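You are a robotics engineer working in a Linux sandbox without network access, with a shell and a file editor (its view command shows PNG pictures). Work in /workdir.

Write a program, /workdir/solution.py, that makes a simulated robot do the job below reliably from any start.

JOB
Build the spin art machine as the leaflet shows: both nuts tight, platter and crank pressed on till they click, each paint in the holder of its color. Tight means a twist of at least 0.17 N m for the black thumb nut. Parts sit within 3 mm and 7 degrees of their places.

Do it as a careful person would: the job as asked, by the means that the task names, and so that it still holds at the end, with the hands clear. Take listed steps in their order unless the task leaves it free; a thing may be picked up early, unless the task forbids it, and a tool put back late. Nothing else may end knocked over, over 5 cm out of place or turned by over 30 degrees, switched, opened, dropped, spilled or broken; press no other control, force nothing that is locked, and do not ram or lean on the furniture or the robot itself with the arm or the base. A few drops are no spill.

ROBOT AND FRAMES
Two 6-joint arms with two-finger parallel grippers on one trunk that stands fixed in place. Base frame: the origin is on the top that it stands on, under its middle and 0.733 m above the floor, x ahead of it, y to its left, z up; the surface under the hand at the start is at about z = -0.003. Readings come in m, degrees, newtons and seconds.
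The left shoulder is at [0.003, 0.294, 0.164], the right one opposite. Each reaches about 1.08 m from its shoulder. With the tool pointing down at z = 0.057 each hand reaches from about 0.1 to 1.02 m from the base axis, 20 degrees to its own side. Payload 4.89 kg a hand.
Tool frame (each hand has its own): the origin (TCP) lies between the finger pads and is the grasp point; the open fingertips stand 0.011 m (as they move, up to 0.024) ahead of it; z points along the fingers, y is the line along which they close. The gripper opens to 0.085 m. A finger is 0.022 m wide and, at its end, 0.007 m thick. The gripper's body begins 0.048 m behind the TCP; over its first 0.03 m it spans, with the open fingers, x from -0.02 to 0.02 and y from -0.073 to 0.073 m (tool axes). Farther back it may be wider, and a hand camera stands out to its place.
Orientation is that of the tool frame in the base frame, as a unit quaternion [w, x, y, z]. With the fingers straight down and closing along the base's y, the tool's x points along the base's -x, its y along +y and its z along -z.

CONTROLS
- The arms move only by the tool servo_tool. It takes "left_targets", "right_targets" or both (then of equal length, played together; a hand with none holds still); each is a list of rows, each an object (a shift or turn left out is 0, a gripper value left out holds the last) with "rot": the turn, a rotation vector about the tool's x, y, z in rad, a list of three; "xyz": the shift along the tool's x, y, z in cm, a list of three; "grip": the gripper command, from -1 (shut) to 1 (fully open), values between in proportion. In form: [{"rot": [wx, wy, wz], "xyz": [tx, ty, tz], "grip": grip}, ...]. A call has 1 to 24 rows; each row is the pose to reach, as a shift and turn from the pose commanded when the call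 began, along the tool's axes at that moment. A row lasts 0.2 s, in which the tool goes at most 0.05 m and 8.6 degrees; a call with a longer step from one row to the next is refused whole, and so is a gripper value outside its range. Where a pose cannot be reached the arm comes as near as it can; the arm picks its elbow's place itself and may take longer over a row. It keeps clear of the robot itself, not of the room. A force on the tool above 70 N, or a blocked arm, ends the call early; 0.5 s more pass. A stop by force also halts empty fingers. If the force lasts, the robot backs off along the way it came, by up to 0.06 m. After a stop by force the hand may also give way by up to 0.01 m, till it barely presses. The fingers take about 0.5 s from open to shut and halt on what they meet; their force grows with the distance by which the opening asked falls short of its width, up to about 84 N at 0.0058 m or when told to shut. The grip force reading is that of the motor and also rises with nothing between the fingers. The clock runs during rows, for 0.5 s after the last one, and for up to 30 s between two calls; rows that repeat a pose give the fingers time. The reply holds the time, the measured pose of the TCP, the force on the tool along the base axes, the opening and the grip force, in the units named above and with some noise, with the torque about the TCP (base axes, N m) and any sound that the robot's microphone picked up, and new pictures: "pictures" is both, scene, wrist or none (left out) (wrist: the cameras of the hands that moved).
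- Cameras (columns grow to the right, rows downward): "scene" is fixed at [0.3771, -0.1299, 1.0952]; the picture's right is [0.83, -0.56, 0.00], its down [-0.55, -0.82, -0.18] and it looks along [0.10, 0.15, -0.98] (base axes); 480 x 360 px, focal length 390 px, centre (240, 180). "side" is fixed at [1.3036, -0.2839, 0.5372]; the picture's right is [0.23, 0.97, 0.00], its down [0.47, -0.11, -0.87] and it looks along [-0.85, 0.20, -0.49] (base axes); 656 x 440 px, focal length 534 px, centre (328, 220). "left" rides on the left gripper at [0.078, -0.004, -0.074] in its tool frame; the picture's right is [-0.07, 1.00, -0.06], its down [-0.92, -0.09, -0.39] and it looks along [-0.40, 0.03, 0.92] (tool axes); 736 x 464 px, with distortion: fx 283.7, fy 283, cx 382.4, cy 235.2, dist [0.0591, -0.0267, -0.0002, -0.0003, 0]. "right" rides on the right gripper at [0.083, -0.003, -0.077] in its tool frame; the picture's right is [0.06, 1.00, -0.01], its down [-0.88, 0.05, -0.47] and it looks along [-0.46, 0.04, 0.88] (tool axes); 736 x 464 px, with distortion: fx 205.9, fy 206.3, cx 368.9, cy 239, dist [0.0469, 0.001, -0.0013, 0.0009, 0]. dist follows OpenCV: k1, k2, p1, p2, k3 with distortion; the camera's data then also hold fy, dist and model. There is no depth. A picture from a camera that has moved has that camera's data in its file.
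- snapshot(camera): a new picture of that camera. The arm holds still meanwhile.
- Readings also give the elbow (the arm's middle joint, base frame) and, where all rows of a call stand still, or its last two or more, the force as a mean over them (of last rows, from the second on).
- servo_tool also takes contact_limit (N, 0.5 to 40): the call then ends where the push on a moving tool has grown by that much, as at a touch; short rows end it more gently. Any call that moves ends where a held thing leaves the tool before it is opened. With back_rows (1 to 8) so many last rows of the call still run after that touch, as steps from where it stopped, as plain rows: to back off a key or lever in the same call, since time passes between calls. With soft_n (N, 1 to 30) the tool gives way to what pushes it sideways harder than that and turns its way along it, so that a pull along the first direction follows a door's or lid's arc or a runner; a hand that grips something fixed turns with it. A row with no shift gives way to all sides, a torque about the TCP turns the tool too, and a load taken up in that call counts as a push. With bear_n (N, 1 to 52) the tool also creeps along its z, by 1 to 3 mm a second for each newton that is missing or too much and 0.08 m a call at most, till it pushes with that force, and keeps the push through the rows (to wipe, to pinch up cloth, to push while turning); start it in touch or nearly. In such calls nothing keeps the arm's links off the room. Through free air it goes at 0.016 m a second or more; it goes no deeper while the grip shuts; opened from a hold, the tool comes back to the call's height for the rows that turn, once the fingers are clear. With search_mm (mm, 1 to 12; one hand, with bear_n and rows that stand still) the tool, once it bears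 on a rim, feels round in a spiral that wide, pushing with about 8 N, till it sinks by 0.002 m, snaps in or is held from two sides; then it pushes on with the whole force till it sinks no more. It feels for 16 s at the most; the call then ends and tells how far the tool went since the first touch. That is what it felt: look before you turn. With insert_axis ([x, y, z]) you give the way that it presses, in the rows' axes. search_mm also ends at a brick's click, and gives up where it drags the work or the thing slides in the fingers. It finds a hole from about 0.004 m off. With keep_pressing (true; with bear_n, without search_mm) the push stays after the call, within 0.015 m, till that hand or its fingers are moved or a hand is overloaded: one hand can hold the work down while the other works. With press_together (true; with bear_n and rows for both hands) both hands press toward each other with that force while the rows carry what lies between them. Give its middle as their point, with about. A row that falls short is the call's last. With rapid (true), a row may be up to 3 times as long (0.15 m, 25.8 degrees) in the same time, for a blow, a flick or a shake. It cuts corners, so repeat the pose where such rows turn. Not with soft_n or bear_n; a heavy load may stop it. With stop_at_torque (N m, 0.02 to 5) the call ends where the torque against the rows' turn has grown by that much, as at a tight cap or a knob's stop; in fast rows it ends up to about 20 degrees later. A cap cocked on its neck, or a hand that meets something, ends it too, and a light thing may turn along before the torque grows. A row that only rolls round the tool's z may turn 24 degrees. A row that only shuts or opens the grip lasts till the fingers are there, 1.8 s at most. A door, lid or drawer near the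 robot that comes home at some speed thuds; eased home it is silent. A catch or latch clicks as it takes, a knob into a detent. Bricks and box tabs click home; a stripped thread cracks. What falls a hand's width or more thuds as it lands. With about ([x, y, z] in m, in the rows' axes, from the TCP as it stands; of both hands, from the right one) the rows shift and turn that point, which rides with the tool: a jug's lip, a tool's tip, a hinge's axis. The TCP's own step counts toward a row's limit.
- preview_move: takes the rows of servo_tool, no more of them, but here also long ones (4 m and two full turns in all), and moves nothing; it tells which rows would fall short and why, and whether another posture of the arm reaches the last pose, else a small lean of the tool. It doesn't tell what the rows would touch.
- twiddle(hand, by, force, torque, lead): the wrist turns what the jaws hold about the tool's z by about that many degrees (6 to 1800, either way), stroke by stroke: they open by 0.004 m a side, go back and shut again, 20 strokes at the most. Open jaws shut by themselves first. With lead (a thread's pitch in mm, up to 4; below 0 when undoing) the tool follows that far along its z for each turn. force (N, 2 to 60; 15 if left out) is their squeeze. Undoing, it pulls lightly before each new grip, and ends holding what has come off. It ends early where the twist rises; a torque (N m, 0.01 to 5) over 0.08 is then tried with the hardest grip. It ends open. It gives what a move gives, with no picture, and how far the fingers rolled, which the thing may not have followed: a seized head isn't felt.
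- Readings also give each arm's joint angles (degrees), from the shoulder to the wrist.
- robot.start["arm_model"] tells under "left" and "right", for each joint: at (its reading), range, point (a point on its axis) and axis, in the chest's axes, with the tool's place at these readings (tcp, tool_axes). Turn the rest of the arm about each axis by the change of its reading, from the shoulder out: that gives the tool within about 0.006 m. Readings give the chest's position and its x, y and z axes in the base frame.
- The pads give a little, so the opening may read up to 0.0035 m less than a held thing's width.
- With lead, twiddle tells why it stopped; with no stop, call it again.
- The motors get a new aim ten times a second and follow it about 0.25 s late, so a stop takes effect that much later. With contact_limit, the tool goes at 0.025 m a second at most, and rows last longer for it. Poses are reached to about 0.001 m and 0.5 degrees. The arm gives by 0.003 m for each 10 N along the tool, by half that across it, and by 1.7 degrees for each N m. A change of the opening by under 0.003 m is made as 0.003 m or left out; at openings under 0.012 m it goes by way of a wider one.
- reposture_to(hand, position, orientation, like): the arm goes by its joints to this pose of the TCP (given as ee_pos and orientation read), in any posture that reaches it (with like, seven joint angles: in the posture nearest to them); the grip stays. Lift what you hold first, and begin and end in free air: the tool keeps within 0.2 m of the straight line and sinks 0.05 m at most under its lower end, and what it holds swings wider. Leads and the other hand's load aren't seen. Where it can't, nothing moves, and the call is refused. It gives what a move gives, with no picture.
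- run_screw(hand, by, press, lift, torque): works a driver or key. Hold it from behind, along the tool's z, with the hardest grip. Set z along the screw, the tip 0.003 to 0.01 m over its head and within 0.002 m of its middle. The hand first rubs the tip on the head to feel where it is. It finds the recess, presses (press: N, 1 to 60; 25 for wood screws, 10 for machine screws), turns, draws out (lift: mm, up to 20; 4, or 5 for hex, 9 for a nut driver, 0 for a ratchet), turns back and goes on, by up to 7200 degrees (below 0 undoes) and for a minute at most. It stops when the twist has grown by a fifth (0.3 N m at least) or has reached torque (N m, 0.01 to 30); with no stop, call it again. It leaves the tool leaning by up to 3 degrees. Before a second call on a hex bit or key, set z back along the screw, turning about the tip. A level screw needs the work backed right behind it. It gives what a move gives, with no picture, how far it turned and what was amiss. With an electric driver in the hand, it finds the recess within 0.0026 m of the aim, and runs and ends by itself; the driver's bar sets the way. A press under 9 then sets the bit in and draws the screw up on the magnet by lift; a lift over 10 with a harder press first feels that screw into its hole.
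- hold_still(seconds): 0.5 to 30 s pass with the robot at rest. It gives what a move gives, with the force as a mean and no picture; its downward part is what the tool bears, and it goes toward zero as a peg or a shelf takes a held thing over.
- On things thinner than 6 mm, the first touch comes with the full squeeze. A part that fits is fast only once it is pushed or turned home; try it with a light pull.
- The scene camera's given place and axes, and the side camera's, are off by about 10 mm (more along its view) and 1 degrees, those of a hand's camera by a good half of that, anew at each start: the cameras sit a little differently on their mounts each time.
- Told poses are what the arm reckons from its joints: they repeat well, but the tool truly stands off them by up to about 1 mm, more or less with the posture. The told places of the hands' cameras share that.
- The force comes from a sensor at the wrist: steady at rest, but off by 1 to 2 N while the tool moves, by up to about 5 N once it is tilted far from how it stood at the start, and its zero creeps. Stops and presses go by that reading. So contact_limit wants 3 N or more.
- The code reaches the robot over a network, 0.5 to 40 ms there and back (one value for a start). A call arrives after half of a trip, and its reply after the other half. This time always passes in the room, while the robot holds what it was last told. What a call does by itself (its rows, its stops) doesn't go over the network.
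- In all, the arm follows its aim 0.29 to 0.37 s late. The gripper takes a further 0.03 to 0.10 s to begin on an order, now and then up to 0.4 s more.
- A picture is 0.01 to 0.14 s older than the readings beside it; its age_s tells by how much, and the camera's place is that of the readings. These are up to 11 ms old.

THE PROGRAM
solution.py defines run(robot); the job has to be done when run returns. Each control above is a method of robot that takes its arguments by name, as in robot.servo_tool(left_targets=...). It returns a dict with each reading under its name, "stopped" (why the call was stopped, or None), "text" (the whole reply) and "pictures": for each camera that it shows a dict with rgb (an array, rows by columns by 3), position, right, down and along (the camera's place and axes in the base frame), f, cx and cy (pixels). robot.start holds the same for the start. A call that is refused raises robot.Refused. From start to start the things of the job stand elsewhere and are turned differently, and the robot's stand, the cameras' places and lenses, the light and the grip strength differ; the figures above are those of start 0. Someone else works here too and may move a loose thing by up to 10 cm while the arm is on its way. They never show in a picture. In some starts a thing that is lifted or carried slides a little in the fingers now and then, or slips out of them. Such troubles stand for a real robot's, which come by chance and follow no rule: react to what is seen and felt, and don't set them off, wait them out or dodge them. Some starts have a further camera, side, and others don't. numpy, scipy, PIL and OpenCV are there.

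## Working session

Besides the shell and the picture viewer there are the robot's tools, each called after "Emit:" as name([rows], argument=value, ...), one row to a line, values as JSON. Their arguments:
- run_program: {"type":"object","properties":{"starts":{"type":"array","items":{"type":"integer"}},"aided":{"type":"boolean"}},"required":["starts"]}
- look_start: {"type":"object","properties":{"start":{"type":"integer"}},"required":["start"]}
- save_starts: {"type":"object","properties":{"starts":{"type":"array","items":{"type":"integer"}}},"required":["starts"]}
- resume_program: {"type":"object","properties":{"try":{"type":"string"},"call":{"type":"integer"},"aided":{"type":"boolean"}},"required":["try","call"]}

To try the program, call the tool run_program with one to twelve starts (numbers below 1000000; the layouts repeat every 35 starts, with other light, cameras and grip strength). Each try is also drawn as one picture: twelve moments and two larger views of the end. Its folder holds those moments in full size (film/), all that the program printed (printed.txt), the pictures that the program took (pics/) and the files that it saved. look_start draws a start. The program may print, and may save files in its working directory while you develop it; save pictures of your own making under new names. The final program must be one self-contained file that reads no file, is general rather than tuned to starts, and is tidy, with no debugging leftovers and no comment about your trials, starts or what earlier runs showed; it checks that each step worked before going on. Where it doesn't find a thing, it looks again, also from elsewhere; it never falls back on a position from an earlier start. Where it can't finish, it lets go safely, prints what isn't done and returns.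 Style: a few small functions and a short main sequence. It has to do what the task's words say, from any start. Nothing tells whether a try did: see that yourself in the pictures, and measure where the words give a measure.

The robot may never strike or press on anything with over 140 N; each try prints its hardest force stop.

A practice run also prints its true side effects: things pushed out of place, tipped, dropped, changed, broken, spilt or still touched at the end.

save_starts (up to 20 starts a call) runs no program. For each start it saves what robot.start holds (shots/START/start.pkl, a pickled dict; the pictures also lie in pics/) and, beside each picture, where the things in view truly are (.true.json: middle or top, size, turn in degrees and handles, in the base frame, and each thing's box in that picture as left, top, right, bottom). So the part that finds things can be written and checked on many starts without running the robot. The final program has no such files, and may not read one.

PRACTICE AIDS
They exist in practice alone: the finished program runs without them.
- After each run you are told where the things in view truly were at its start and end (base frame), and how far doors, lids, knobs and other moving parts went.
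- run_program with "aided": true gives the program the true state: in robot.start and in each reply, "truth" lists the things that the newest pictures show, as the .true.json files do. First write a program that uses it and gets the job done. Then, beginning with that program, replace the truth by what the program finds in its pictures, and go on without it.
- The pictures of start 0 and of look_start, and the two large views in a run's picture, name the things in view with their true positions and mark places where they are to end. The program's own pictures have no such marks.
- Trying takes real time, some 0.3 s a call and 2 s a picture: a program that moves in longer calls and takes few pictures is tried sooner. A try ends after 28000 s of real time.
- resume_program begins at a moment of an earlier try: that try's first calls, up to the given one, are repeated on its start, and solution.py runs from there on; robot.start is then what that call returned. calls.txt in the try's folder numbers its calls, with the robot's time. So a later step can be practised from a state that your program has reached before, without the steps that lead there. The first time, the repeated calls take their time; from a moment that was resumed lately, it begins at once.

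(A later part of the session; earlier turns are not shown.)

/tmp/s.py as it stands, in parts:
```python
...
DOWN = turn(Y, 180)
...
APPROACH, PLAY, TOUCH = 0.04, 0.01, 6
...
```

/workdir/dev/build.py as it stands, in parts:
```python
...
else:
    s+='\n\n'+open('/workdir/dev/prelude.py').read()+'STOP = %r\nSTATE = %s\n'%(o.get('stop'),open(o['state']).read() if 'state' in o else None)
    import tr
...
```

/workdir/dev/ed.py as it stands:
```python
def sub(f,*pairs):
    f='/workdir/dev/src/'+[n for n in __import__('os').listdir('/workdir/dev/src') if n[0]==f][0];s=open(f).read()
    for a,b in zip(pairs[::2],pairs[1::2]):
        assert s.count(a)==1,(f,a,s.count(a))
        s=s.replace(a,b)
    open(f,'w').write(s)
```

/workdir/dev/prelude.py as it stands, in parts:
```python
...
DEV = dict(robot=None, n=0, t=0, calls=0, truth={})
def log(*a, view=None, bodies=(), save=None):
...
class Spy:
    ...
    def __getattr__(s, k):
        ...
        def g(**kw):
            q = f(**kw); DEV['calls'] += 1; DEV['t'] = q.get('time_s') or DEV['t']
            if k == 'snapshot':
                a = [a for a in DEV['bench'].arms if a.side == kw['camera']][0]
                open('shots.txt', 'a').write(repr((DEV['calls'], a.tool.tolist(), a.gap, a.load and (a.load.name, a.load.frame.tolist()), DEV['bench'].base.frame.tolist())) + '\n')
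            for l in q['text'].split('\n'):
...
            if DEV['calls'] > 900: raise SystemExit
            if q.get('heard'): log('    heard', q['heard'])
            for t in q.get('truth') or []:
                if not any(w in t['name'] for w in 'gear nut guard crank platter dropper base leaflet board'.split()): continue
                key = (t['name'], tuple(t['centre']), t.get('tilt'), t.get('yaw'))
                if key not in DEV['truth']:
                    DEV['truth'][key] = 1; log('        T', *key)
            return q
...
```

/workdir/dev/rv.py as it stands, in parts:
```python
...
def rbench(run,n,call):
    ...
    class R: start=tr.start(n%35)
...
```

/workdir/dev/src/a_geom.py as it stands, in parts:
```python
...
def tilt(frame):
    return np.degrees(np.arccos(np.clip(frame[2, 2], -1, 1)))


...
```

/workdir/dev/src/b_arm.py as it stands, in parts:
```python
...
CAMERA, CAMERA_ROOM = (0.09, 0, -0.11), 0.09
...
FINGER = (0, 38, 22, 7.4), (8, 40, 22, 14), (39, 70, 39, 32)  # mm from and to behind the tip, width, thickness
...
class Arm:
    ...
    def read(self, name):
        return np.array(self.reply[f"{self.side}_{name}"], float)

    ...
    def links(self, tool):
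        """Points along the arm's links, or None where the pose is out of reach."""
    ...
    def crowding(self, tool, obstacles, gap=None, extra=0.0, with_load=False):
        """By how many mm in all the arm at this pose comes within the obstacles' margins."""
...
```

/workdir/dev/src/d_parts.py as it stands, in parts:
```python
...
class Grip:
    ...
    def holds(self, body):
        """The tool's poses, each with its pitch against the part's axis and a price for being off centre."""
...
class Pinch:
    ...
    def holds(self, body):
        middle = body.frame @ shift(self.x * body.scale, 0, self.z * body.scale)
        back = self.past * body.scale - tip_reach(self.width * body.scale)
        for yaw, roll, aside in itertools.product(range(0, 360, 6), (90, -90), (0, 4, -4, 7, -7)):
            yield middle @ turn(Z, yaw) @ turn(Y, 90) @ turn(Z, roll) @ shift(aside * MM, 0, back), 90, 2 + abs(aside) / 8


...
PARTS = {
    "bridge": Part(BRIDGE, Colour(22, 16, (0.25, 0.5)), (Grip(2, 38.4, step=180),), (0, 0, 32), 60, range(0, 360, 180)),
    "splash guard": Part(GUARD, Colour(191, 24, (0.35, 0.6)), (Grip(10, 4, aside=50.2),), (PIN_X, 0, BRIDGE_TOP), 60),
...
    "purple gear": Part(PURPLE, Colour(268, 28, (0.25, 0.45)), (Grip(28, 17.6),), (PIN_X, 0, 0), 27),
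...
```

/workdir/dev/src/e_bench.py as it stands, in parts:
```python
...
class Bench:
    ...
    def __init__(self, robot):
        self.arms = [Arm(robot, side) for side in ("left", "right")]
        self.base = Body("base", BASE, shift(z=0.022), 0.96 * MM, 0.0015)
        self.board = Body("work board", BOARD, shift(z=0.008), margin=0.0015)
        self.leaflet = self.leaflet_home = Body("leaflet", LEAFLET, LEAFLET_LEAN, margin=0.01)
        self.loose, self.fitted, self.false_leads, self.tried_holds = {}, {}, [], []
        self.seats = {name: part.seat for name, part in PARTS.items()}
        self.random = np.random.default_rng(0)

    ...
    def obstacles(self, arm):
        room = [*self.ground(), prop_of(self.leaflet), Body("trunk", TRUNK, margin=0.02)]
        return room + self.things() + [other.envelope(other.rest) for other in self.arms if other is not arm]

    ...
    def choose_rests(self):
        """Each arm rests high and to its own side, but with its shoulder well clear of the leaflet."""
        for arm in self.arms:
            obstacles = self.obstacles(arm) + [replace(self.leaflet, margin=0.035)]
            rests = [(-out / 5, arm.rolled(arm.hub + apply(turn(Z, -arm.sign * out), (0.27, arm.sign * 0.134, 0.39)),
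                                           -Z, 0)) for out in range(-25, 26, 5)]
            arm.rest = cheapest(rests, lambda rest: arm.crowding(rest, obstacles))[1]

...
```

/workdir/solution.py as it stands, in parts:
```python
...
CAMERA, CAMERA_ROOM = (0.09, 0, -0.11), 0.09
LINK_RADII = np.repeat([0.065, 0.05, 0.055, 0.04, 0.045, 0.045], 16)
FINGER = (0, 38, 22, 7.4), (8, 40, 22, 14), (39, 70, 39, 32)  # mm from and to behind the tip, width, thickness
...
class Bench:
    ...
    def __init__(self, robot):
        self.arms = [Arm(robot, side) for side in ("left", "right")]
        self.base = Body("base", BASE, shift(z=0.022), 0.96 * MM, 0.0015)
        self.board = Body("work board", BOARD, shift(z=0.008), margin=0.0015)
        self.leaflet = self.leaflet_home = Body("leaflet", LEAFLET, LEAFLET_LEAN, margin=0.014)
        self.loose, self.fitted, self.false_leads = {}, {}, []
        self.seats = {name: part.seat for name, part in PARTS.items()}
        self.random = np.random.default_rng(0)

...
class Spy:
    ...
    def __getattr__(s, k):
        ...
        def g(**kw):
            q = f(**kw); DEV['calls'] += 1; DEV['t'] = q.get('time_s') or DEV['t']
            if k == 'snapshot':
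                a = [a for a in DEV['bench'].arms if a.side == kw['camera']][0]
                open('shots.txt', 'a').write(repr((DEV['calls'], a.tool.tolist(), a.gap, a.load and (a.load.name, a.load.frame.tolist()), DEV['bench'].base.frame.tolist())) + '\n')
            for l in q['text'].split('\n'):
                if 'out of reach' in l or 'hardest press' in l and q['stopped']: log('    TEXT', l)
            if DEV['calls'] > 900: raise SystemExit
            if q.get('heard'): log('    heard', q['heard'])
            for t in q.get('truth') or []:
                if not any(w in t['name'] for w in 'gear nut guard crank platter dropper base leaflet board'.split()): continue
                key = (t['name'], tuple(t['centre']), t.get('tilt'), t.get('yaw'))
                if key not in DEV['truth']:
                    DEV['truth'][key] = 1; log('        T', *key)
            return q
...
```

```bash
cd /workdir/dev; python - <<'E'
from ed import sub
sub('b','[0.065, 0.05, 0.055, 0.04, 0.045, 0.045]','[0.065, 0.069, 0.06, 0.046, 0.045, 0.045]')
sub('e','LEAFLET_LEAN, margin=0.014)','LEAFLET_LEAN, margin=0.01)','replace(self.leaflet, margin=0.045)','replace(self.leaflet, margin=0.035)')
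s=open('prelude.py').read()
s=s.replace("""                if 'out of reach' in l or 'hardest press' in l and q['stopped']: log('    TEXT', l)
""","""                if 'out of reach' in l or 'hardest press' in l and l != DEV.get('press'): log('    TEXT', l)
                if 'hardest press' in l: DEV['press'] = l
""");open('prelude.py','w').write(s)
E
grep -h "hardest press" ../runs/01[34]*/log.txt | awk '{print $(NF-1)}' | uniq | tr '\n' ' '
cat > t25.py <<'E'
from rv import *
B=rbench(14,65,392);c=B.loose['crank'];a=B.arms[0];R=[]
obs=[replace(b,margin=0) if b is c else b for b in B.obstacles(a)]
for g in PARTS['crank'].grips:
    for t,p,pr in g.holds(c):
        if tilt(t@DOWN)<70 and a.links(t) is not None: R.append((a.crowding(t,obs,g.width*c.scale+PLAY),g,t))
print(len(R),c.position,c.bounds,B.board.position)
for cr,g,t in sorted(R,key=lambda r:r[0])[:5]: print(round(cr,1),g,round(tilt(t@DOWN)),{o.name:round(a.crowding(t,[o],g.width*c.scale+PLAY),1) for o in obs if a.crowding(t,[o],g.width*c.scale+PLAY)})
E
python t25.py; (bash rh "range(35)" > all.txt 2>&1 &) ; sleep 540; cat o0 o1
```

```text
36 26 [ 0.84079998 -0.35469795  0.01114957] [[ 0.81341937 -0.36028366  0.00280206]
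 [ 0.85524767 -0.30617289  0.02275231]] [ 0.49400328 -0.07794414  0.00930824]
8.6 Pinch(z=16.6, width=33.3, x=33, past=3.0) 40 {'work board': np.float64(8.6)}
12.3 Pinch(z=16.6, width=33.3, x=33, past=3.0) 46 {'work board': np.float64(12.1), 'table': np.float64(0.1)}
16.5 Pinch(z=16.6, width=33.3, x=33, past=3.0) 46 {'work board': np.float64(14.3), 'table': np.float64(2.3)}
22.2 Pinch(z=16.6, width=33.3, x=33, past=3.0) 46 {'work board': np.float64(17.1), 'table': np.float64(5.1)}
27.9 Pinch(z=16.6, width=33.3, x=33, past=3.0) 46 {'work board': np.float64(20.0), 'table': np.float64(8.0)}
## 0 The spin art machine is built. 1151 s robot, 56 cpu
## 2 The spin art machine is built. 1243 s robot, 46 cpu
   bluepai TROUBLE the blue paint cannot be held right
## 4 The spin art machine is built. 1068 s robot, 31 cpu
   crank r set_down {leaflet: (5, 1)}
   crank r set_gap<release<set_down {leaflet: (5, 1)}
   crank r release<set_down {REACH: (0, 0)}
## 6 The spin art machine is built. 1108 s robot, 30 cpu
## 8 The spin art machine is built. 1080 s robot, 28 cpu
## 10 The spin art machine is built. 1078 s robot, 26 cpu
## 12 The spin art machine is built. 1055 s robot, 28 cpu
   secondn l pick {leaflet: (5, 1)}
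   secondn l set_gap<pick {leaflet: (5, 1)}
## 14 The spin art machine is built. 1148 s robot, 50 cpu
   firstnu make room cost 2.6
   firstnu slide leaflet left cost 13.6 [ 0. 0.2 -1. 0.3] by [0.01 0.01 0. ] 6
   firstnu l travel<slide_leaflet<make_room<pick {REACH: (0, 0)}
## 16 The spin art machine is built. 1066 s robot, 27 cpu
## 22 The spin art machine is built. 1071 s robot, 49 cpu
   crank l release<set_down {REACH: (0, 0)}
   crank l travel<park<inspect<locate<locate<pick {leaflet: (6, 4)}
   platter l travel<pick {leaflet: (-9, 1)}
   platter l pick {leaflet: (4, 1)}
   platter l travel<hover<insert {leaflet: (-1, 1)}
   redpain l pick {leaflet: (3, 1)}
   redpain l set_gap<pick {leaflet: (3, 1)}
   yellowp l travel<pick {leaflet: (-9, 1)}
   yellowp l pick {leaflet: (3, 1)}
   yellowp l set_gap<pick {leaflet: (3, 1)}
   yellowp l travel<hover<insert {leaflet: (-7, 1)}
## 28 The spin art machine is built. 1138 s robot, 30 cpu
## 1 The spin art machine is built. 1157 s robot, 47 cpu
   orangeg grasp orange gear at [ 0.707 -0.4578 0.0041] tilt 0 right cost 63.1 pitch 12 tooltilt 12 gripz 28 crowd 0.0 leaf 67
   orangeg make room cost 8.5
   orangeg slide leaflet left cost 13.7 [ 0. 0.2 -1. 0.3] by [0.03 0.08 0. ] 0
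   bluepai slide leaflet left cost 14.3 [ 0. 0.2 -1. 0.3] by [-0.03 -0.08 -0. ] 0
## 3 The spin art machine is built. 1258 s robot, 51 cpu
   purpleg make room cost 4.8
   purpleg slide leaflet left cost 13.7 [ 0. 0.2 -1. 0.3] by [-0.02 0.03 0. ] 6
   firstnu make room cost 1.2
   firstnu slide leaflet left cost 13.8 [-0.17 0.2 -0.98 0.3 ] by [ 0.02 -0.03 0. ] 12
## 5 The spin art machine is built. 1095 s robot, 52 cpu
   orangeg l pick {REACH: (0, 0)}
   platter l travel<inspect<locate<locate<pick {REACH: (0, 0)}
## 7 The spin art machine is built. 1063 s robot, 26 cpu
## 9 The spin art machine is built. 1154 s robot, 45 cpu
   secondn grasp second nut at [0.727 0.3783 0.0101] tilt 0 left cost 42.4 pitch 45 tooltilt 45 gripz 2.5 crowd 0.0 leaf 35
   secondn make room cost 5.0
   secondn slide leaflet right cost 13.7 [ 0. -0.2 -1. 0.3] by [ 0. -0.05 0. ] 0
   secondn r travel<park<inspect<refind_leaflet<slide_leaflet<make_room<pick {REACH: (0, 0)}
   bluepai slide leaflet right cost 13.9 [ 0. -0.2 -1. 0.3] by [-0. 0.05 0. ] 0
   bluepai r travel<slide_leaflet<restore_leaflet {REACH: (0, 0)}
## 11 The spin art machine is built. 1200 s robot, 43 cpu
   purpleg grasp purple gear at [ 0.6513 -0.4218 0.0096] tilt 0 right cost 37.4 pitch 35 tooltilt 35 gripz 28 crowd 0.0 leaf 35
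   purpleg make room cost 4.5
   purpleg slide leaflet left cost 12.7 [-1. 0.22 -0. 0.2 ] by [0.02 0.04 0. ] 0
   purpleg l travel<slide_leaflet<make_room<pick {REACH: (0, 0)}
   bluepai slide leaflet left cost 12.9 [-1. 0.22 -0. 0.2 ] by [-0.02 -0.04 0. ] 0
## 13 The spin art machine is built. 1230 s robot, 42 cpu
   yellowp TROUBLE the yellow paint cannot be held right
## 15 The spin art machine is built. 1165 s robot, 60 cpu
   bridge make room cost 2.2
   bridge slide leaflet right cost 13.9 [ 0.17 -0.2 -0.98 0.3 ] by [0.01 0.02 0. ] 0
   bridge r travel<park<inspect<refind_leaflet<slide_leaflet<make_room<pick {REACH: (0, 0)}
   secondn make room cost 1.5
   secondn slide leaflet left cost 13.9 [ 0. 0.2 -1. 0.3] by [-0. -0.03 -0. ] 0
   crank r travel<pick {leaflet: (2, 1)}
   crank r pick {leaflet: (6, 1)}
   crank r set_gap<pick {leaflet: (6, 1)}
   crank r travel<set_down {leaflet: (6, 1)}
## 19 The spin art machine is built. 1093 s robot, 49 cpu
   firstnu r travel<hold_base<tighten {arm: (5, 0)}
   firstnu r travel<tighten {arm: (5, 0)}
   crank grasp crank at [ 0.7532 -0.4011 0.0098] tilt 93 left cost 36.2 pitch 90 tooltilt 36 gripz 16.6 crowd 0.0 leaf 0
## 21 The spin art machine is built. 1103 s robot, 27 cpu
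## 23 The spin art machine is built. 1157 s robot, 43 cpu
   crank grasp crank at [ 0.7151 -0.152 0.011 ] tilt 90 right cost 39.3 pitch 110 tooltilt 20 gripz 15 crowd 0.0 leaf 11
   crank make room cost 4.2
   crank slide leaflet left cost 13.8 [ 0. 0.2 -1. 0.3] by [0. 0. 0.] 6
## 31 The spin art machine is built. 1058 s robot, 27 cpu
```

```bash
cd /workdir/dev; ls; wc -l src/*; cat rh; cat build.py
```

```text
all.txt
build.py
cal
cal4.pkl
collect.py
ed.py
exp1.py
gaps.py
geofit.py
geofit2.py
geofit3.py
ims0.pkl
ims1.pkl
leaf.py
lg
lib0.py
m0.png
m1.png
m2.png
mont.py
o0
o1
off.py
ov.py
par.sh
plan.py
prelude.py
reh.py
rh
rv.py
show.py
src
src_bak1
src_bak2
t1.py
t10.py
t11.py
t12.py
t13.py
t14.py
t2.py
t20.py
t21.py
t22.py
t23.py
t24.py
t25.py
t3.py
t4.py
t5.py
t6.py
t7.py
t8.py
t9.py
tr.py
v.png
v2.png
vw.py
  244 src/a_geom.py
  184 src/b_arm.py
  306 src/c_vision.py
  100 src/d_parts.py
  292 src/e_bench.py
  419 src/f_job.py
 1545 total
export OMP_NUM_THREADS=1 OPENBLAS_NUM_THREADS=1
python reh.py "list($1)[0::2]" $2 > o0 2>&1 &
python reh.py "list($1)[1::2]" $2 > o1 2>&1; wait; cat o0 o1
import glob,sys,re
o=dict(a.split('=',1) for a in sys.argv[1:] if '=' in a)
s='\n\n\n'.join(open(f).read().strip('\n') for f in sorted(glob.glob('/workdir/dev/src/*.py')))+'\n'
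if 'final' in sys.argv:
    L=[]
    for l in s.split('\n'):
        if l.endswith('#D'): continue
        if l.endswith('  #U'): l=l[4:-4]
        L.append(re.sub(r'^(\s+)c, ',r'\1_, ',l))
    s='\n'.join(L)
else:
    s+='\n\n'+open('/workdir/dev/prelude.py').read()+'STOP = %r\nSTATE = %s\n'%(o.get('stop'),open(o['state']).read() if 'state' in o else None)
    import tr
    s+='ONLY = %r\n'%{tuple(tr.start(n)['left_ee_pos'][:2]):v for n,v in eval(o.get('only','{}')).items()}
compile(s,'s','exec');open(o.get('out','/workdir/solution.py'),'w').write(s);print(s.count('\n'),'lines')
```

```bash
cd /workdir/dev; cat src/a_geom.py src/b_arm.py
```

```text
"""Builds the spin art machine: gears, bridge, nuts, splash guard, platter, crank and paints.

Every part is a small solid model. The hand cameras are calibrated on the machine's base, parts are found by colour
and fitted to their edges in several pictures, and each step is checked by sight and touch before the next one.
Lengths are in m and angles in degrees unless a name or comment says otherwise. Poses are 4 x 4 matrices.
"""
import itertools
from contextlib import suppress
from copy import copy
from dataclasses import dataclass, field, replace
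from functools import cached_property, lru_cache

import cv2
import numpy as np
from scipy.spatial.transform import Rotation

MM = 0.001
X, Y, Z = np.eye(3)
norm, inverse = np.linalg.norm, np.linalg.inv


class Trouble(Exception):
    """A step did not work."""


# ---------------------------------------------------------------- poses

def pose(position=(0, 0, 0), rotation=np.eye(3)):
    result = np.eye(4)
    result[:3, :3], result[:3, 3] = rotation, position
    return result


def shift(x=0.0, y=0.0, z=0.0):
    return pose((x, y, z))


def nudge(six):
    """The pose for a shift and a rotation vector."""
    return pose(six[:3], cv2.Rodrigues(np.array(six[3:6], float))[0])


def turn(axis, degrees):
    return nudge(np.r_[0, 0, 0, np.radians(degrees) * np.asarray(axis)])


def apply(frame, points):
    return np.asarray(points) @ frame[:3, :3].T + frame[:3, 3]


def rotvec(frame):
    return Rotation.from_matrix(frame[:3, :3]).as_rotvec()


def unit(vectors):
    return vectors / np.maximum(norm(vectors, axis=-1, keepdims=True), 1e-12)


def heading(vector):
    return np.degrees(np.arctan2(vector[1], vector[0]))


def wrap(angle, period=360.0):
    return (angle + period / 2) % period - period / 2


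def tilt(frame):
    return np.degrees(np.arccos(np.clip(frame[2, 2], -1, 1)))


def angle_between(one, other):
    return np.degrees(norm(rotvec(inverse(one) @ other)))


def turned_about(frame, rotation, point):
    return pose(point) @ rotation @ pose(-np.asarray(point)) @ frame


def circle(angles):
    return np.stack([np.cos(angles), np.sin(angles)], -1)


def at_height(points, z):
    return np.concatenate([points, np.broadcast_to(z, points.shape[:-1])[..., None]], -1)


def top(rated, count=1):
    return sorted(rated, key=lambda pair: -pair[0])[:count]


def cheapest(priced, surcharge):
    """The lowest total and its choice among (price, choice) pairs; the surcharge is reckoned only while it matters."""
    best = np.inf, None
    for price, choice in sorted(priced, key=lambda pair: pair[0]):
        if price >= best[0]:
            break
        best = min(best, (price + surcharge(choice), choice), key=lambda pair: pair[0])
    return best


# ---------------------------------------------------------------- solid models

TOOTH_DEPTH, TOOTH_FOOT, TOOTH_TIP = 6.3, 2.7, 1.4


@dataclass(frozen=True)
class Prism:
    """An upright piece of a model, in mm: a rounded box, cylinder, tube or toothed wheel, or a flat ring mark."""
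    r: float
    z0: float
    z1: float
    x: float = 0.0
    y: float = 0.0
    hx: float = 0.0
    hy: float = 0.0
    bore: float = 0.0
    teeth: int = 0
    coloured: bool = True

    @lru_cache(None)
    def outline(self):
        """Points round the cross-section, and the outline's direction at each."""
        if self.teeth:
            points, along = self.tooth_outline()
        elif self.hx:
            sides = circle(np.arange(4) * np.pi / 2)
            along = np.repeat(sides[:, ::-1], 16, 0)
            points = np.repeat(sides, 16, 0) * (self.hx + self.r, self.hy + self.r)
            points += along * np.tile(np.linspace(-0.95, 0.95, 16), 4)[:, None] * (self.hx, self.hy)
        else:
            out = circle(np.linspace(0, 2 * np.pi, 12 if self.r < 5 else 32 if self.r < 25 else 72, endpoint=False))
            points, along = out * self.r, out[:, ::-1] * (-1, 1)
        if self.bore:
            out = circle(np.linspace(0, 2 * np.pi, 16 if self.bore < 5 else 32, endpoint=False))
            points, along = np.r_[points, out * self.bore], np.r_[along, out[:, ::-1] * (-1, 1)]
        return points + (self.x, self.y), along

    def tooth_outline(self):
        foot, tip = complex(self.r - TOOTH_DEPTH, TOOTH_FOOT), complex(self.r, TOOTH_TIP)
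        flank = foot + (tip - foot) * np.array([0.4, 0.7])
        spin = np.exp(2j * np.pi * np.arange(self.teeth) / self.teeth)[:, None]
        points = (spin * np.r_[flank, flank.conj(), self.r]).ravel()
        along = (spin * np.r_[[tip - foot] * 2, [(tip - foot).conjugate()] * 2, 1j]).ravel()
        return np.c_[points.real, points.imag], unit(np.c_[along.real, along.imag])

    def edges(self, eye):
        """Points on the rims and on the contour seen from the eye, with their directions."""
        flat, along = self.outline()
        levels = [self.z1] if self.z0 == self.z1 else [self.z0, self.z1]
        if self.teeth:
            levels = [self.z1 if eye[2] > self.z0 else self.z0]
        points, directions = [at_height(flat, z) for z in levels], [at_height(along, 0)] * len(levels)
        offset = eye[:2] - (self.x, self.y)
        if not (self.hx or self.teeth) and self.z1 - self.z0 > 5.5 and norm(offset) > self.r:
            spread = np.arccos(self.r / norm(offset))
            sides = circle(np.arctan2(offset[1], offset[0]) + np.array([-spread, spread])) * self.r + (self.x, self.y)
            for share in np.linspace(0.15, 0.85, 8 if self.z1 - self.z0 > 12.5 else 3):
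                points.append(at_height(sides, self.z0 + share * (self.z1 - self.z0)))
                directions.append([Z, Z])
        return np.concatenate(points), np.concatenate(directions)

    def distance(self, points):
        """Signed distance of points from the surface."""
        dx, dy = abs(points[..., 0] - self.x) - self.hx, abs(points[..., 1] - self.y) - self.hy
        radial = np.hypot(np.maximum(dx, 0), np.maximum(dy, 0)) + np.minimum(np.maximum(dx, dy), 0)
        across = np.maximum(radial - self.r, self.bore - radial) if self.bore else radial - self.r
        along = np.maximum(self.z0 - points[..., 2], points[..., 2] - self.z1)
        return np.hypot(np.maximum(across, 0), np.maximum(along, 0)) + np.minimum(np.maximum(across, along), 0)

    def hides(self, points, eye):
        """Which of the points this piece covers, seen from the eye."""
        half = np.array([self.hx + self.r, self.hy + self.r, (self.z1 - self.z0) / 2])
        middle = np.array([self.x, self.y, (self.z0 + self.z1) / 2])
        rays = eye - points + 1e-9
        a, b = (middle - half - points) / rays, (middle + half - points) / rays
        enter, leave = np.minimum(a, b).max(1).clip(0, 1), np.maximum(a, b).min(1).clip(0, 1)
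        hit = leave > enter
        if hit.any():
            steps = np.linspace(enter[hit], leave[hit], 30 if self.bore else 12)[..., None]
            hit[hit] = self.distance(points[hit] + steps * rays[hit]).min(0) < -0.15
        return hit


@lru_cache(None)
def surface(shape, spacing):
    """Points on a model's sides, in rings at most so many mm apart."""
    return np.concatenate([at_height(p.outline()[0][::2], z) for p in shape
                           for z in np.linspace(p.z0, p.z1, 2 + int((p.z1 - p.z0) / spacing))])


@dataclass(eq=False)
class Body:
    """A model at a pose. Its scale takes the model's mm to m; the arms keep its margin away from it."""
    name: str
    shape: tuple
    frame: np.ndarray = field(default_factory=pose)
    scale: float = MM
    margin: float = 0.004

    @property
    def position(self):
        return self.frame[:3, 3]

    @cached_property
    def bounds(self):
        points = self.points()
        return np.array([points.min(0), points.max(0)])

    @property
    def middle(self):
        return self.bounds.mean(0)

    def point(self, x=0.0, y=0.0, z=0.0):
        return self.to_world(np.array([x, y, z]))

    def to_world(self, points):
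        return apply(self.frame, points * self.scale)

    def to_model(self, points):
        return apply(inverse(self.frame), points) / self.scale

    def at(self, frame):
        return replace(self, frame=frame)

    def points(self, spacing=np.inf):
        return self.to_world(surface(self.shape, spacing))

    def distance(self, points):
        local = self.to_model(points)
        return np.min([p.distance(local) for p in self.shape], 0) * self.scale

    def intrusion(self, points, radii):
        """How far balls at these points come within the margin."""
        near = (abs(points - self.middle) - 0.55 * np.ptp(self.bounds, axis=0)).max(1) < radii + self.margin
        return max(0.0, (self.margin + radii[near] - self.distance(points[near])).max()) if near.any() else 0.0

    def hides(self, points, eye):
        local, eye = self.to_model(points), self.to_model(eye)
        return np.any([p.hides(local, eye) for p in self.shape if p.z1 > p.z0], 0)

    def edges(self, eye):
        """Edge points and directions in the model's own frame."""
        points, directions = zip(*[p.edges(self.to_model(eye)) for p in self.shape])
        return np.concatenate(points), np.concatenate(directions)
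# ---------------------------------------------------------------- arms

DOWN = turn(Y, 180)
WIDE = 0.085
ROLL_LIMIT = 168
UPPER_ARM, FOREARM, SIDE_OFFSET, WRIST_LINK, HAND_LENGTH = 0.425, 0.392, 0.134, 0.1, 0.242
CAMERA, CAMERA_ROOM = (0.09, 0, -0.11), 0.09
LINK_RADII = np.repeat([0.065, 0.069, 0.06, 0.046, 0.045, 0.045], 16)
FINGER = (0, 38, 22, 7.4), (8, 40, 22, 14), (39, 70, 39, 32)  # mm from and to behind the tip, width, thickness
PALM = (Prism(0, -95, -46, hx=20, hy=68), Prism(43, -280, -67), Prism(0, -118, -82, x=-45, hx=15, hy=22),
        Prism(0, -115, -63, x=75, hx=37, hy=25))


def tip_reach(gap):
    """How far the fingertips stand ahead of the TCP."""
    return np.sqrt(0.05715 ** 2 - (gap / 2 - 0.006) ** 2) - 0.03315


def hand_model(tool, gap):
    gap = round(float(gap), 3)
    half, tip = gap / 2 / MM, tip_reach(gap) / MM
    fingers = tuple(Prism(0, tip - back, tip - front, y=side * (half + thick / 2), hx=wide / 2, hy=thick / 2)
                    for front, back, wide, thick in FINGER for side in (-1, 1))
    return Body("hand", fingers + PALM, tool, margin=0.04)


class Arm:
    """One arm: its readings, its reach and its moves. The load is the held part, in the tool's frame."""

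    def __init__(self, robot, side):
        self.robot, self.side, self.reply = robot, side, robot.start
        self.sign = -1 if side == "left" else 1
        self.hub = np.add(robot.start["arm_model"][side]["point"][0], robot.start["chest position"])
        self.posture = self.read("joint angles").tolist()
        self.mount, self.grey = np.zeros(6), np.full(3, 90.0)
        self.load, self.rest, self.clicks, self.dead_ends = None, self.tool, 0, []

    def read(self, name):
        return np.array(self.reply[f"{self.side}_{name}"], float)

    @property
    def tool(self):
        return pose(self.read("ee_pos"), Rotation.from_quat(np.roll(self.read("orientation"), -1)).as_matrix())

    @property
    def gap(self):
        return float(self.read("finger_gap"))

    @property
    def held(self):
        return self.load.at(self.tool @ self.load.frame)

    @property
    def grips(self):
        return self.gap > 0.0015 and self.read("gripper_force") > 5

    def directions(self, position, pointing):
        """The way the arm faces, its inner side and the way of its wrist link."""
        wrist = position - HAND_LENGTH * pointing - self.hub
        aside = np.arcsin(min(1.0, SIDE_OFFSET / norm(wrist[:2])))
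        ahead = np.r_[circle(np.arctan2(wrist[1], wrist[0]) - self.sign * aside), 0]
        inward = self.sign * np.cross(Z, ahead)
        return ahead, inward, -self.sign * unit(np.cross(inward, pointing))

    def roll(self, tool):
        link = self.directions(tool[:3, 3], tool[:3, 2])[2]
        return -heading(-link @ tool[:3, :3])

    def rolled(self, position, pointing, roll):
        """The tool's pose with the last joint at this angle."""
        back = -self.directions(position, pointing)[2]
        return pose(position, np.c_[back, np.cross(pointing, back), pointing]) @ turn(Z, roll)

    def links(self, tool):
        """Points along the arm's links, or None where the pose is out of reach."""
        ahead, inward, link = self.directions(tool[:3, 3], tool[:3, 2])
        wrist, offset = tool[:3, 3] - HAND_LENGTH * tool[:3, 2] - self.hub, SIDE_OFFSET * inward
        end = wrist - WRIST_LINK * link - offset
        span = norm(end)
        if not 0.14 < span < 0.81 or norm(wrist[:2]) < 0.19 or abs(inward @ tool[:3, 2]) > 0.85:
            return None
        rise = np.arctan2(end[2], end @ ahead)
        rise += np.arccos((UPPER_ARM ** 2 + span ** 2 - FOREARM ** 2) / (2 * UPPER_ARM * span))
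        elbow = UPPER_ARM * (np.cos(rise) * ahead + np.sin(rise) * Z)
        upright = np.array([ahead, Z])
        if heading(upright @ link) - heading(upright @ (end - elbow)) > 174 or abs(self.roll(tool)) > ROLL_LIMIT:
            return None
        starts = [0 * offset, 1.03 * offset, elbow + offset, elbow, end, end + offset]
        ends = [1.18 * offset, elbow + offset, elbow, end, end + offset, wrist]
        return self.hub + np.linspace(starts, ends, 16, axis=1).reshape(-1, 3)

    def envelope(self, tool):
        """The room that the arm takes while its hand points down and rolls at this place."""
        links = zip(self.links(tool)[::4] / MM, LINK_RADII[::4] / MM)
        x, y, z = tool[:3, 3] / MM
        ends = Prism(70, z, z + 280, x, y), Prism(115, z + 55, z + 125, x, y), Prism(80, 0, 230, *self.hub[:2] / MM)
        return Body("arm", ends + tuple(Prism(r, z - r, z + r, x, y) for (x, y, z), r in links), margin=0.03)

    def stops_near(self, tool):
        """How often the arm has been stopped within some 10 cm and 40 degrees of this pose."""
        return sum(norm((end - tool) * (1, 1, 1, 10)) < 1 for end in self.dead_ends)

    def crowding(self, tool, obstacles, gap=None, extra=0.0, with_load=False):
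        """By how many mm in all the arm at this pose comes within the obstacles' margins."""
        links = self.links(tool)
        if links is None:
            return 1000.0
        hand = hand_model(tool, self.gap if gap is None else gap).points(14)
        own = np.r_[links[:32:3], [self.hub - 0.07 * Z, self.hub - 0.13 * Z]]
        total = max(0.0, 0.115 - norm(hand[::7, None] - own, axis=2).min())
        total += max(0.0, 0.16 - norm(links[64::3, None] - own, axis=2).min())
        total += max(0.0, CAMERA_ROOM - norm(links[48:80] - apply(tool, CAMERA), axis=1).min())
        total += 0.01 * self.stops_near(tool)
        points = np.concatenate([links, hand] + ([apply(tool, self.load.points(14))] if with_load and self.load else []))
        radii = np.r_[LINK_RADII, np.full(len(points) - len(links), extra)]
        return (total + sum(body.intrusion(points, radii) for body in obstacles)) / MM

    def between(self, start, goal, step=0.04, step_turn=8.0):
        """Poses that lead from start to goal without taking the wrist past its stops."""
        ends = np.array([np.r_[p[:3, 3], p[:3, 2], self.roll(p)] for p in (start, goal)])
        count = 1 + int(norm(ends[1, :3] - ends[0, :3]) / step)
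        while True:
            path = [self.rolled(v[:3], unit(v[3:6]), v[6]) for v in np.linspace(*ends, count + 1)]
            widest = max(map(angle_between, path, path[1:]))
            if widest <= step_turn or count > 100:
                return path[1:]
            count = 1 + int(count * widest / step_turn)

    def send(self, rows, **options):
        """Plays rows. Tells whether a stop that was asked for ended them."""
        self.reply = self.robot.servo_tool(**{f"{self.side}_targets": rows}, **options)
        self.clicks += any(sound in str(self.reply.get("heard")) for sound in ("snap", "click"))
        stop = self.reply["stopped"] or ""
        if "left the tool" in stop:
            raise Trouble(f"something slipped out of the {self.side} hand")
        if "out of reach" in self.reply["text"] or "blocked" in stop or (stop and not options):
            self.dead_ends.append(self.tool)
            raise Trouble(f"the {self.side} arm was stopped: {stop or 'out of reach'}")
        return bool(stop)

    def follow(self, path, gap=None, **options):
        grip = {} if gap is None else {"grip": float(np.clip(2 * gap / WIDE - 1, -1, 1))}
        for first in range(0, len(path), 22):
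            steps = [inverse(self.tool) @ p for p in path[first:first + 22]]
            if self.send([{"xyz": (100 * s[:3, 3]).tolist(), "rot": rotvec(s).tolist(), **grip} for s in steps],
                         **options):
                return True
        return False

    def move(self, goal, gap=None, step=0.04, **options):
        return self.follow(self.between(self.tool, goal, step) + [goal] * 2, gap, **options)

    def spin(self, roll, step=22.0, sink=0.0, **options):
        """Rolls the tool about its own axis till the last joint is at this angle."""
        by = roll - self.roll(self.tool)
        shares = [*np.linspace(0, 1, 2 + int(abs(by) / step))[1:], 1.0, 1.0]
        return self.send([{"rot": [0, 0, float(np.radians(by) * s)], "xyz": [0, 0, float(100 * sink * s)]}
                          for s in shares], **options)

    def set_gap(self, gap):
        self.send([{"grip": float(np.clip(2 * gap / WIDE - 1, -1, 1))}] * 2)

    def travel(self, goal, obstacles, gap=None):
        """Goes up, across and down to the goal, as low as is safe."""
        start = self.tool
        heights = np.arange(min(start[2, 3], goal[2, 3]), 0.58, 0.025)
        routes = [(10 * z, [shift(z=max(0, z - p[2, 3])) @ p for p in (start, goal)]) for z in heights]
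        widest = max(self.gap, gap or 0)
        rise, drop = cheapest(routes, lambda route: max(
            self.crowding(p, obstacles, widest, 0.015, True) for p in route[:1] + self.between(*route, 0.025, 20)))[1]
        if rise[2, 3] > start[2, 3] + MM:
            self.move(rise)
        self.move(drop, gap)
        if drop[2, 3] > goal[2, 3] + MM:
            self.move(goal)

    def unfold(self):
        """Goes to rest by the joints, from a posture that no straight move gets out of."""
        turned = np.roll(Rotation.from_matrix(self.rest[:3, :3]).as_quat(), 1)
        self.reply = self.robot.reposture_to(hand=self.side, position=self.rest[:3, 3].tolist(),
                                             orientation=turned.tolist(), like=self.posture)

    def look(self):
        return View(self.robot.snapshot(camera=self.side)["pictures"][self.side], self, self.tool, self.gap)
```

```bash
cd /workdir/dev; cat src/d_parts.py
```

```text
# ---------------------------------------------------------------- the kit and the workplace, in mm

P = Prism
PIN_X, POST_X, HOLDER_X, HOLDER_Y, PLATE, BRIDGE_TOP = 54.8, 137.6, (-100.3, -55.2, -10.0), -72.2, 15.7, 42.0
HOLDERS = tuple(P(16, 0, 14, x=x, y=HOLDER_Y, bore=12.3) for x in HOLDER_X)
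BASE = (P(2, -PLATE, 0, y=-20, hx=155.5, hy=71.7),
        *[P(11.9, 0, 0, x=x) for x in (-PIN_X, 0, PIN_X)],
        *[P(3, 0, height, x=x) for x, height in ((-PIN_X, 25), (0, 39), (PIN_X, 25))],
        *HOLDERS,
        *[P(r, z0, z1, x=x) for x in (-POST_X, POST_X) for r, z0, z1 in ((10, 0, 32), (3, 32, 55))])
BRIDGE = (P(0.5, 0, 10, hx=152, hy=18.7), *[P(9.1, 10, 10, x=x) for x in (-PIN_X, PIN_X)],
          *[P(2.9, 10, 10, x=x) for x in (-POST_X, 0, POST_X)])
PURPLE = P(17.8, 0, 9, teeth=10), P(8.8, 9, 51.5), P(3.2, 51.5, 60, coloured=False)
GREEN = P(42, 0, 8.3, teeth=26), P(18, 8.3, 18.4, teeth=10), P(8, 18.4, 30.5, bore=2.9)
ORANGE = P(42, 9.5, 17.7, teeth=26), P(11, 0, 9.5), P(8.7, 17.7, 51.5), P(3.2, 51.5, 60, coloured=False)
GUARD = P(52.2, 0, 28.8, bore=48.6), P(48.8, 0, 2.3, bore=9.6)
PLATTER = P(39.4, 0, 4.2), P(7.6, 4.2, 25.3)
DROPPER = P(11.9, 0, 38.4), P(7.3, 42.5, 50.4, coloured=False), P(2.1, 50.4, 60, coloured=False)
NUT = P(12.3, 4.8, 15.6, bore=2.9), P(7.7, 0, 4.8, bore=3.1)
CRANK = P(8.8, 0, 13.3), P(7.6, 0, 33.3, x=33), P(0.3, 0, 7.8, x=16.5, hx=16.5, hy=5.5)

BOARD = (P(0, -100, 0, hx=430, hy=170),)
MAT = (P(0, -1, 0, hx=425, hy=165),)
TABLE = (P(0, -300, -12, hx=3000, hy=3000),)
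LEAFLET = (P(0, -2, 0, y=150, hx=210, hy=150),)
LEAFLET_LEAN = shift(y=-0.094) @ turn(X, 62)
LEAFLET_PROP = P(0, 0, 200, y=30, hx=150, hy=30), P(0, 0, 3, hx=210, hy=96)
TRUNK = P(40, 0, 1200), P(60, 0, 110)
ARM_FOOT = (P(80, 0, 230),)
PITCHES = [0] + [sign * by for by in (12, 24, 35, 45, 54, 62, 75, 90, 110, 135) for sign in (1, -1)]


@dataclass(frozen=True)
class Grip:
    """Fingers across an axis: their lowest point, the width between them and the step between closing directions."""
    z: float
    width: float
    x: float = 0.0
    aside: float = 0.0
    step: int = 15

    def holds(self, body):
        """The tool's poses, each with its pitch against the part's axis and a price for being off centre."""
        first, reach = heading(body.frame[2]) * (self.step < 180), tip_reach(self.width * body.scale)
        for yaw, pitch in itertools.product(first + np.arange(0, 360, self.step), PITCHES):
            for inset in (1, 4, 7.5, 11, 14) if pitch else (11,):
                height = self.z * body.scale + inset * MM * abs(np.sin(np.radians(pitch)))
                crossing = shift(x=self.x * body.scale) @ turn(Z, yaw) @ shift(y=self.aside * body.scale, z=height)
                back = shift(x=np.sign(pitch) * (11 - inset) * MM, z=0.004 * (abs(pitch) > 62) - reach)
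                tool = body.frame @ crossing @ DOWN @ turn(Y, pitch) @ back
                if abs(tool[2, 1]) < 0.55:
                    yield tool, pitch, abs(inset - np.interp(abs(pitch), (0, 62, 75), (11, 1, 4))) / 8


@dataclass(frozen=True)
class Pinch:
    """Fingers on two faces: the height midway, the thickness and how far the tips go past the axis at x."""
    z: float
    width: float
    x: float = 0.0
    past: float = 3.0

    def holds(self, body):
        middle = body.frame @ shift(self.x * body.scale, 0, self.z * body.scale)
        back = self.past * body.scale - tip_reach(self.width * body.scale)
        for yaw, roll, aside in itertools.product(range(0, 360, 6), (90, -90), (0, 4, -4, 7, -7)):
            yield middle @ turn(Z, yaw) @ turn(Y, 90) @ turn(Z, roll) @ shift(aside * MM, 0, back), 90, 2 + abs(aside) / 8


@dataclass(frozen=True)
class Part:
    """A part and its seat on the base. It first meets its pin at the height entry, and fits at these turns."""
    shape: tuple
    colour: Colour
    grips: tuple
    seat: tuple
    entry: float
    turns: range = range(0, 360, 15)
    stands_off: float = 0.0
    soft: bool = False


RED, BLACK = Colour(0, 18, (0.4, 0.65)), Colour(0, 360, (0.5, 0.3), (1.1, 0.45))
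YELLOW, BLUE = Colour(45, 16, (0.55, 0.8), (0.4, 0.8)), Colour(226, 22, (0.3, 0.55))
PARTS = {
    "bridge": Part(BRIDGE, Colour(22, 16, (0.25, 0.5)), (Grip(2, 38.4, step=180),), (0, 0, 32), 60, range(0, 360, 180)),
    "splash guard": Part(GUARD, Colour(191, 24, (0.35, 0.6)), (Grip(10, 4, aside=50.2),), (PIN_X, 0, BRIDGE_TOP), 60),
    "green gear": Part(GREEN, Colour(135, 36, (0.2, 0.4)), (Grip(20, 16), Pinch(4.2, 8.3, past=-27)), (0, 0, 0), 40),
    "purple gear": Part(PURPLE, Colour(268, 28, (0.25, 0.45)), (Grip(28, 17.6),), (PIN_X, 0, 0), 27),
    "platter": Part(PLATTER, Colour(0, 360, (0.24, 0.13), (1.35, 1.7)), (Grip(6, 15.4), Pinch(2.1, 4.2, past=-25)),
                    (PIN_X, 0, 52), 60, stands_off=1.5),
    "crank": Part(CRANK, RED, (Grip(2.5, 17.6, step=180), Grip(10, 15.4, x=33), Grip(15, 15.4, x=33),
                               Pinch(6.6, 13.3), Pinch(16.6, 33.3, x=33)), (-PIN_X, 0, 52), 60, range(1), stands_off=1.5),
    "orange gear": Part(ORANGE, Colour(27, 14, (0.3, 0.8), (0.5, 1.0)), (Grip(28, 17.6), Pinch(13.6, 8.2, past=-27)),
                        (-PIN_X, 0, 0), 27),
    **{f"{name} paint": Part(DROPPER, colour, (Grip(18, 23.8),), (x, HOLDER_Y, 0), 15, soft=True)
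       for name, colour, x in zip(("red", "yellow", "blue"), (RED, YELLOW, BLUE), HOLDER_X)},
    **{f"{name} nut": Part(NUT, BLACK, (Grip(2.5, 24.8), Pinch(7.8, 15.6)), (x, 0, BRIDGE_TOP), 55, stands_off=8.7)
       for name, x in (("first", -POST_X), ("second", POST_X))},
}
```

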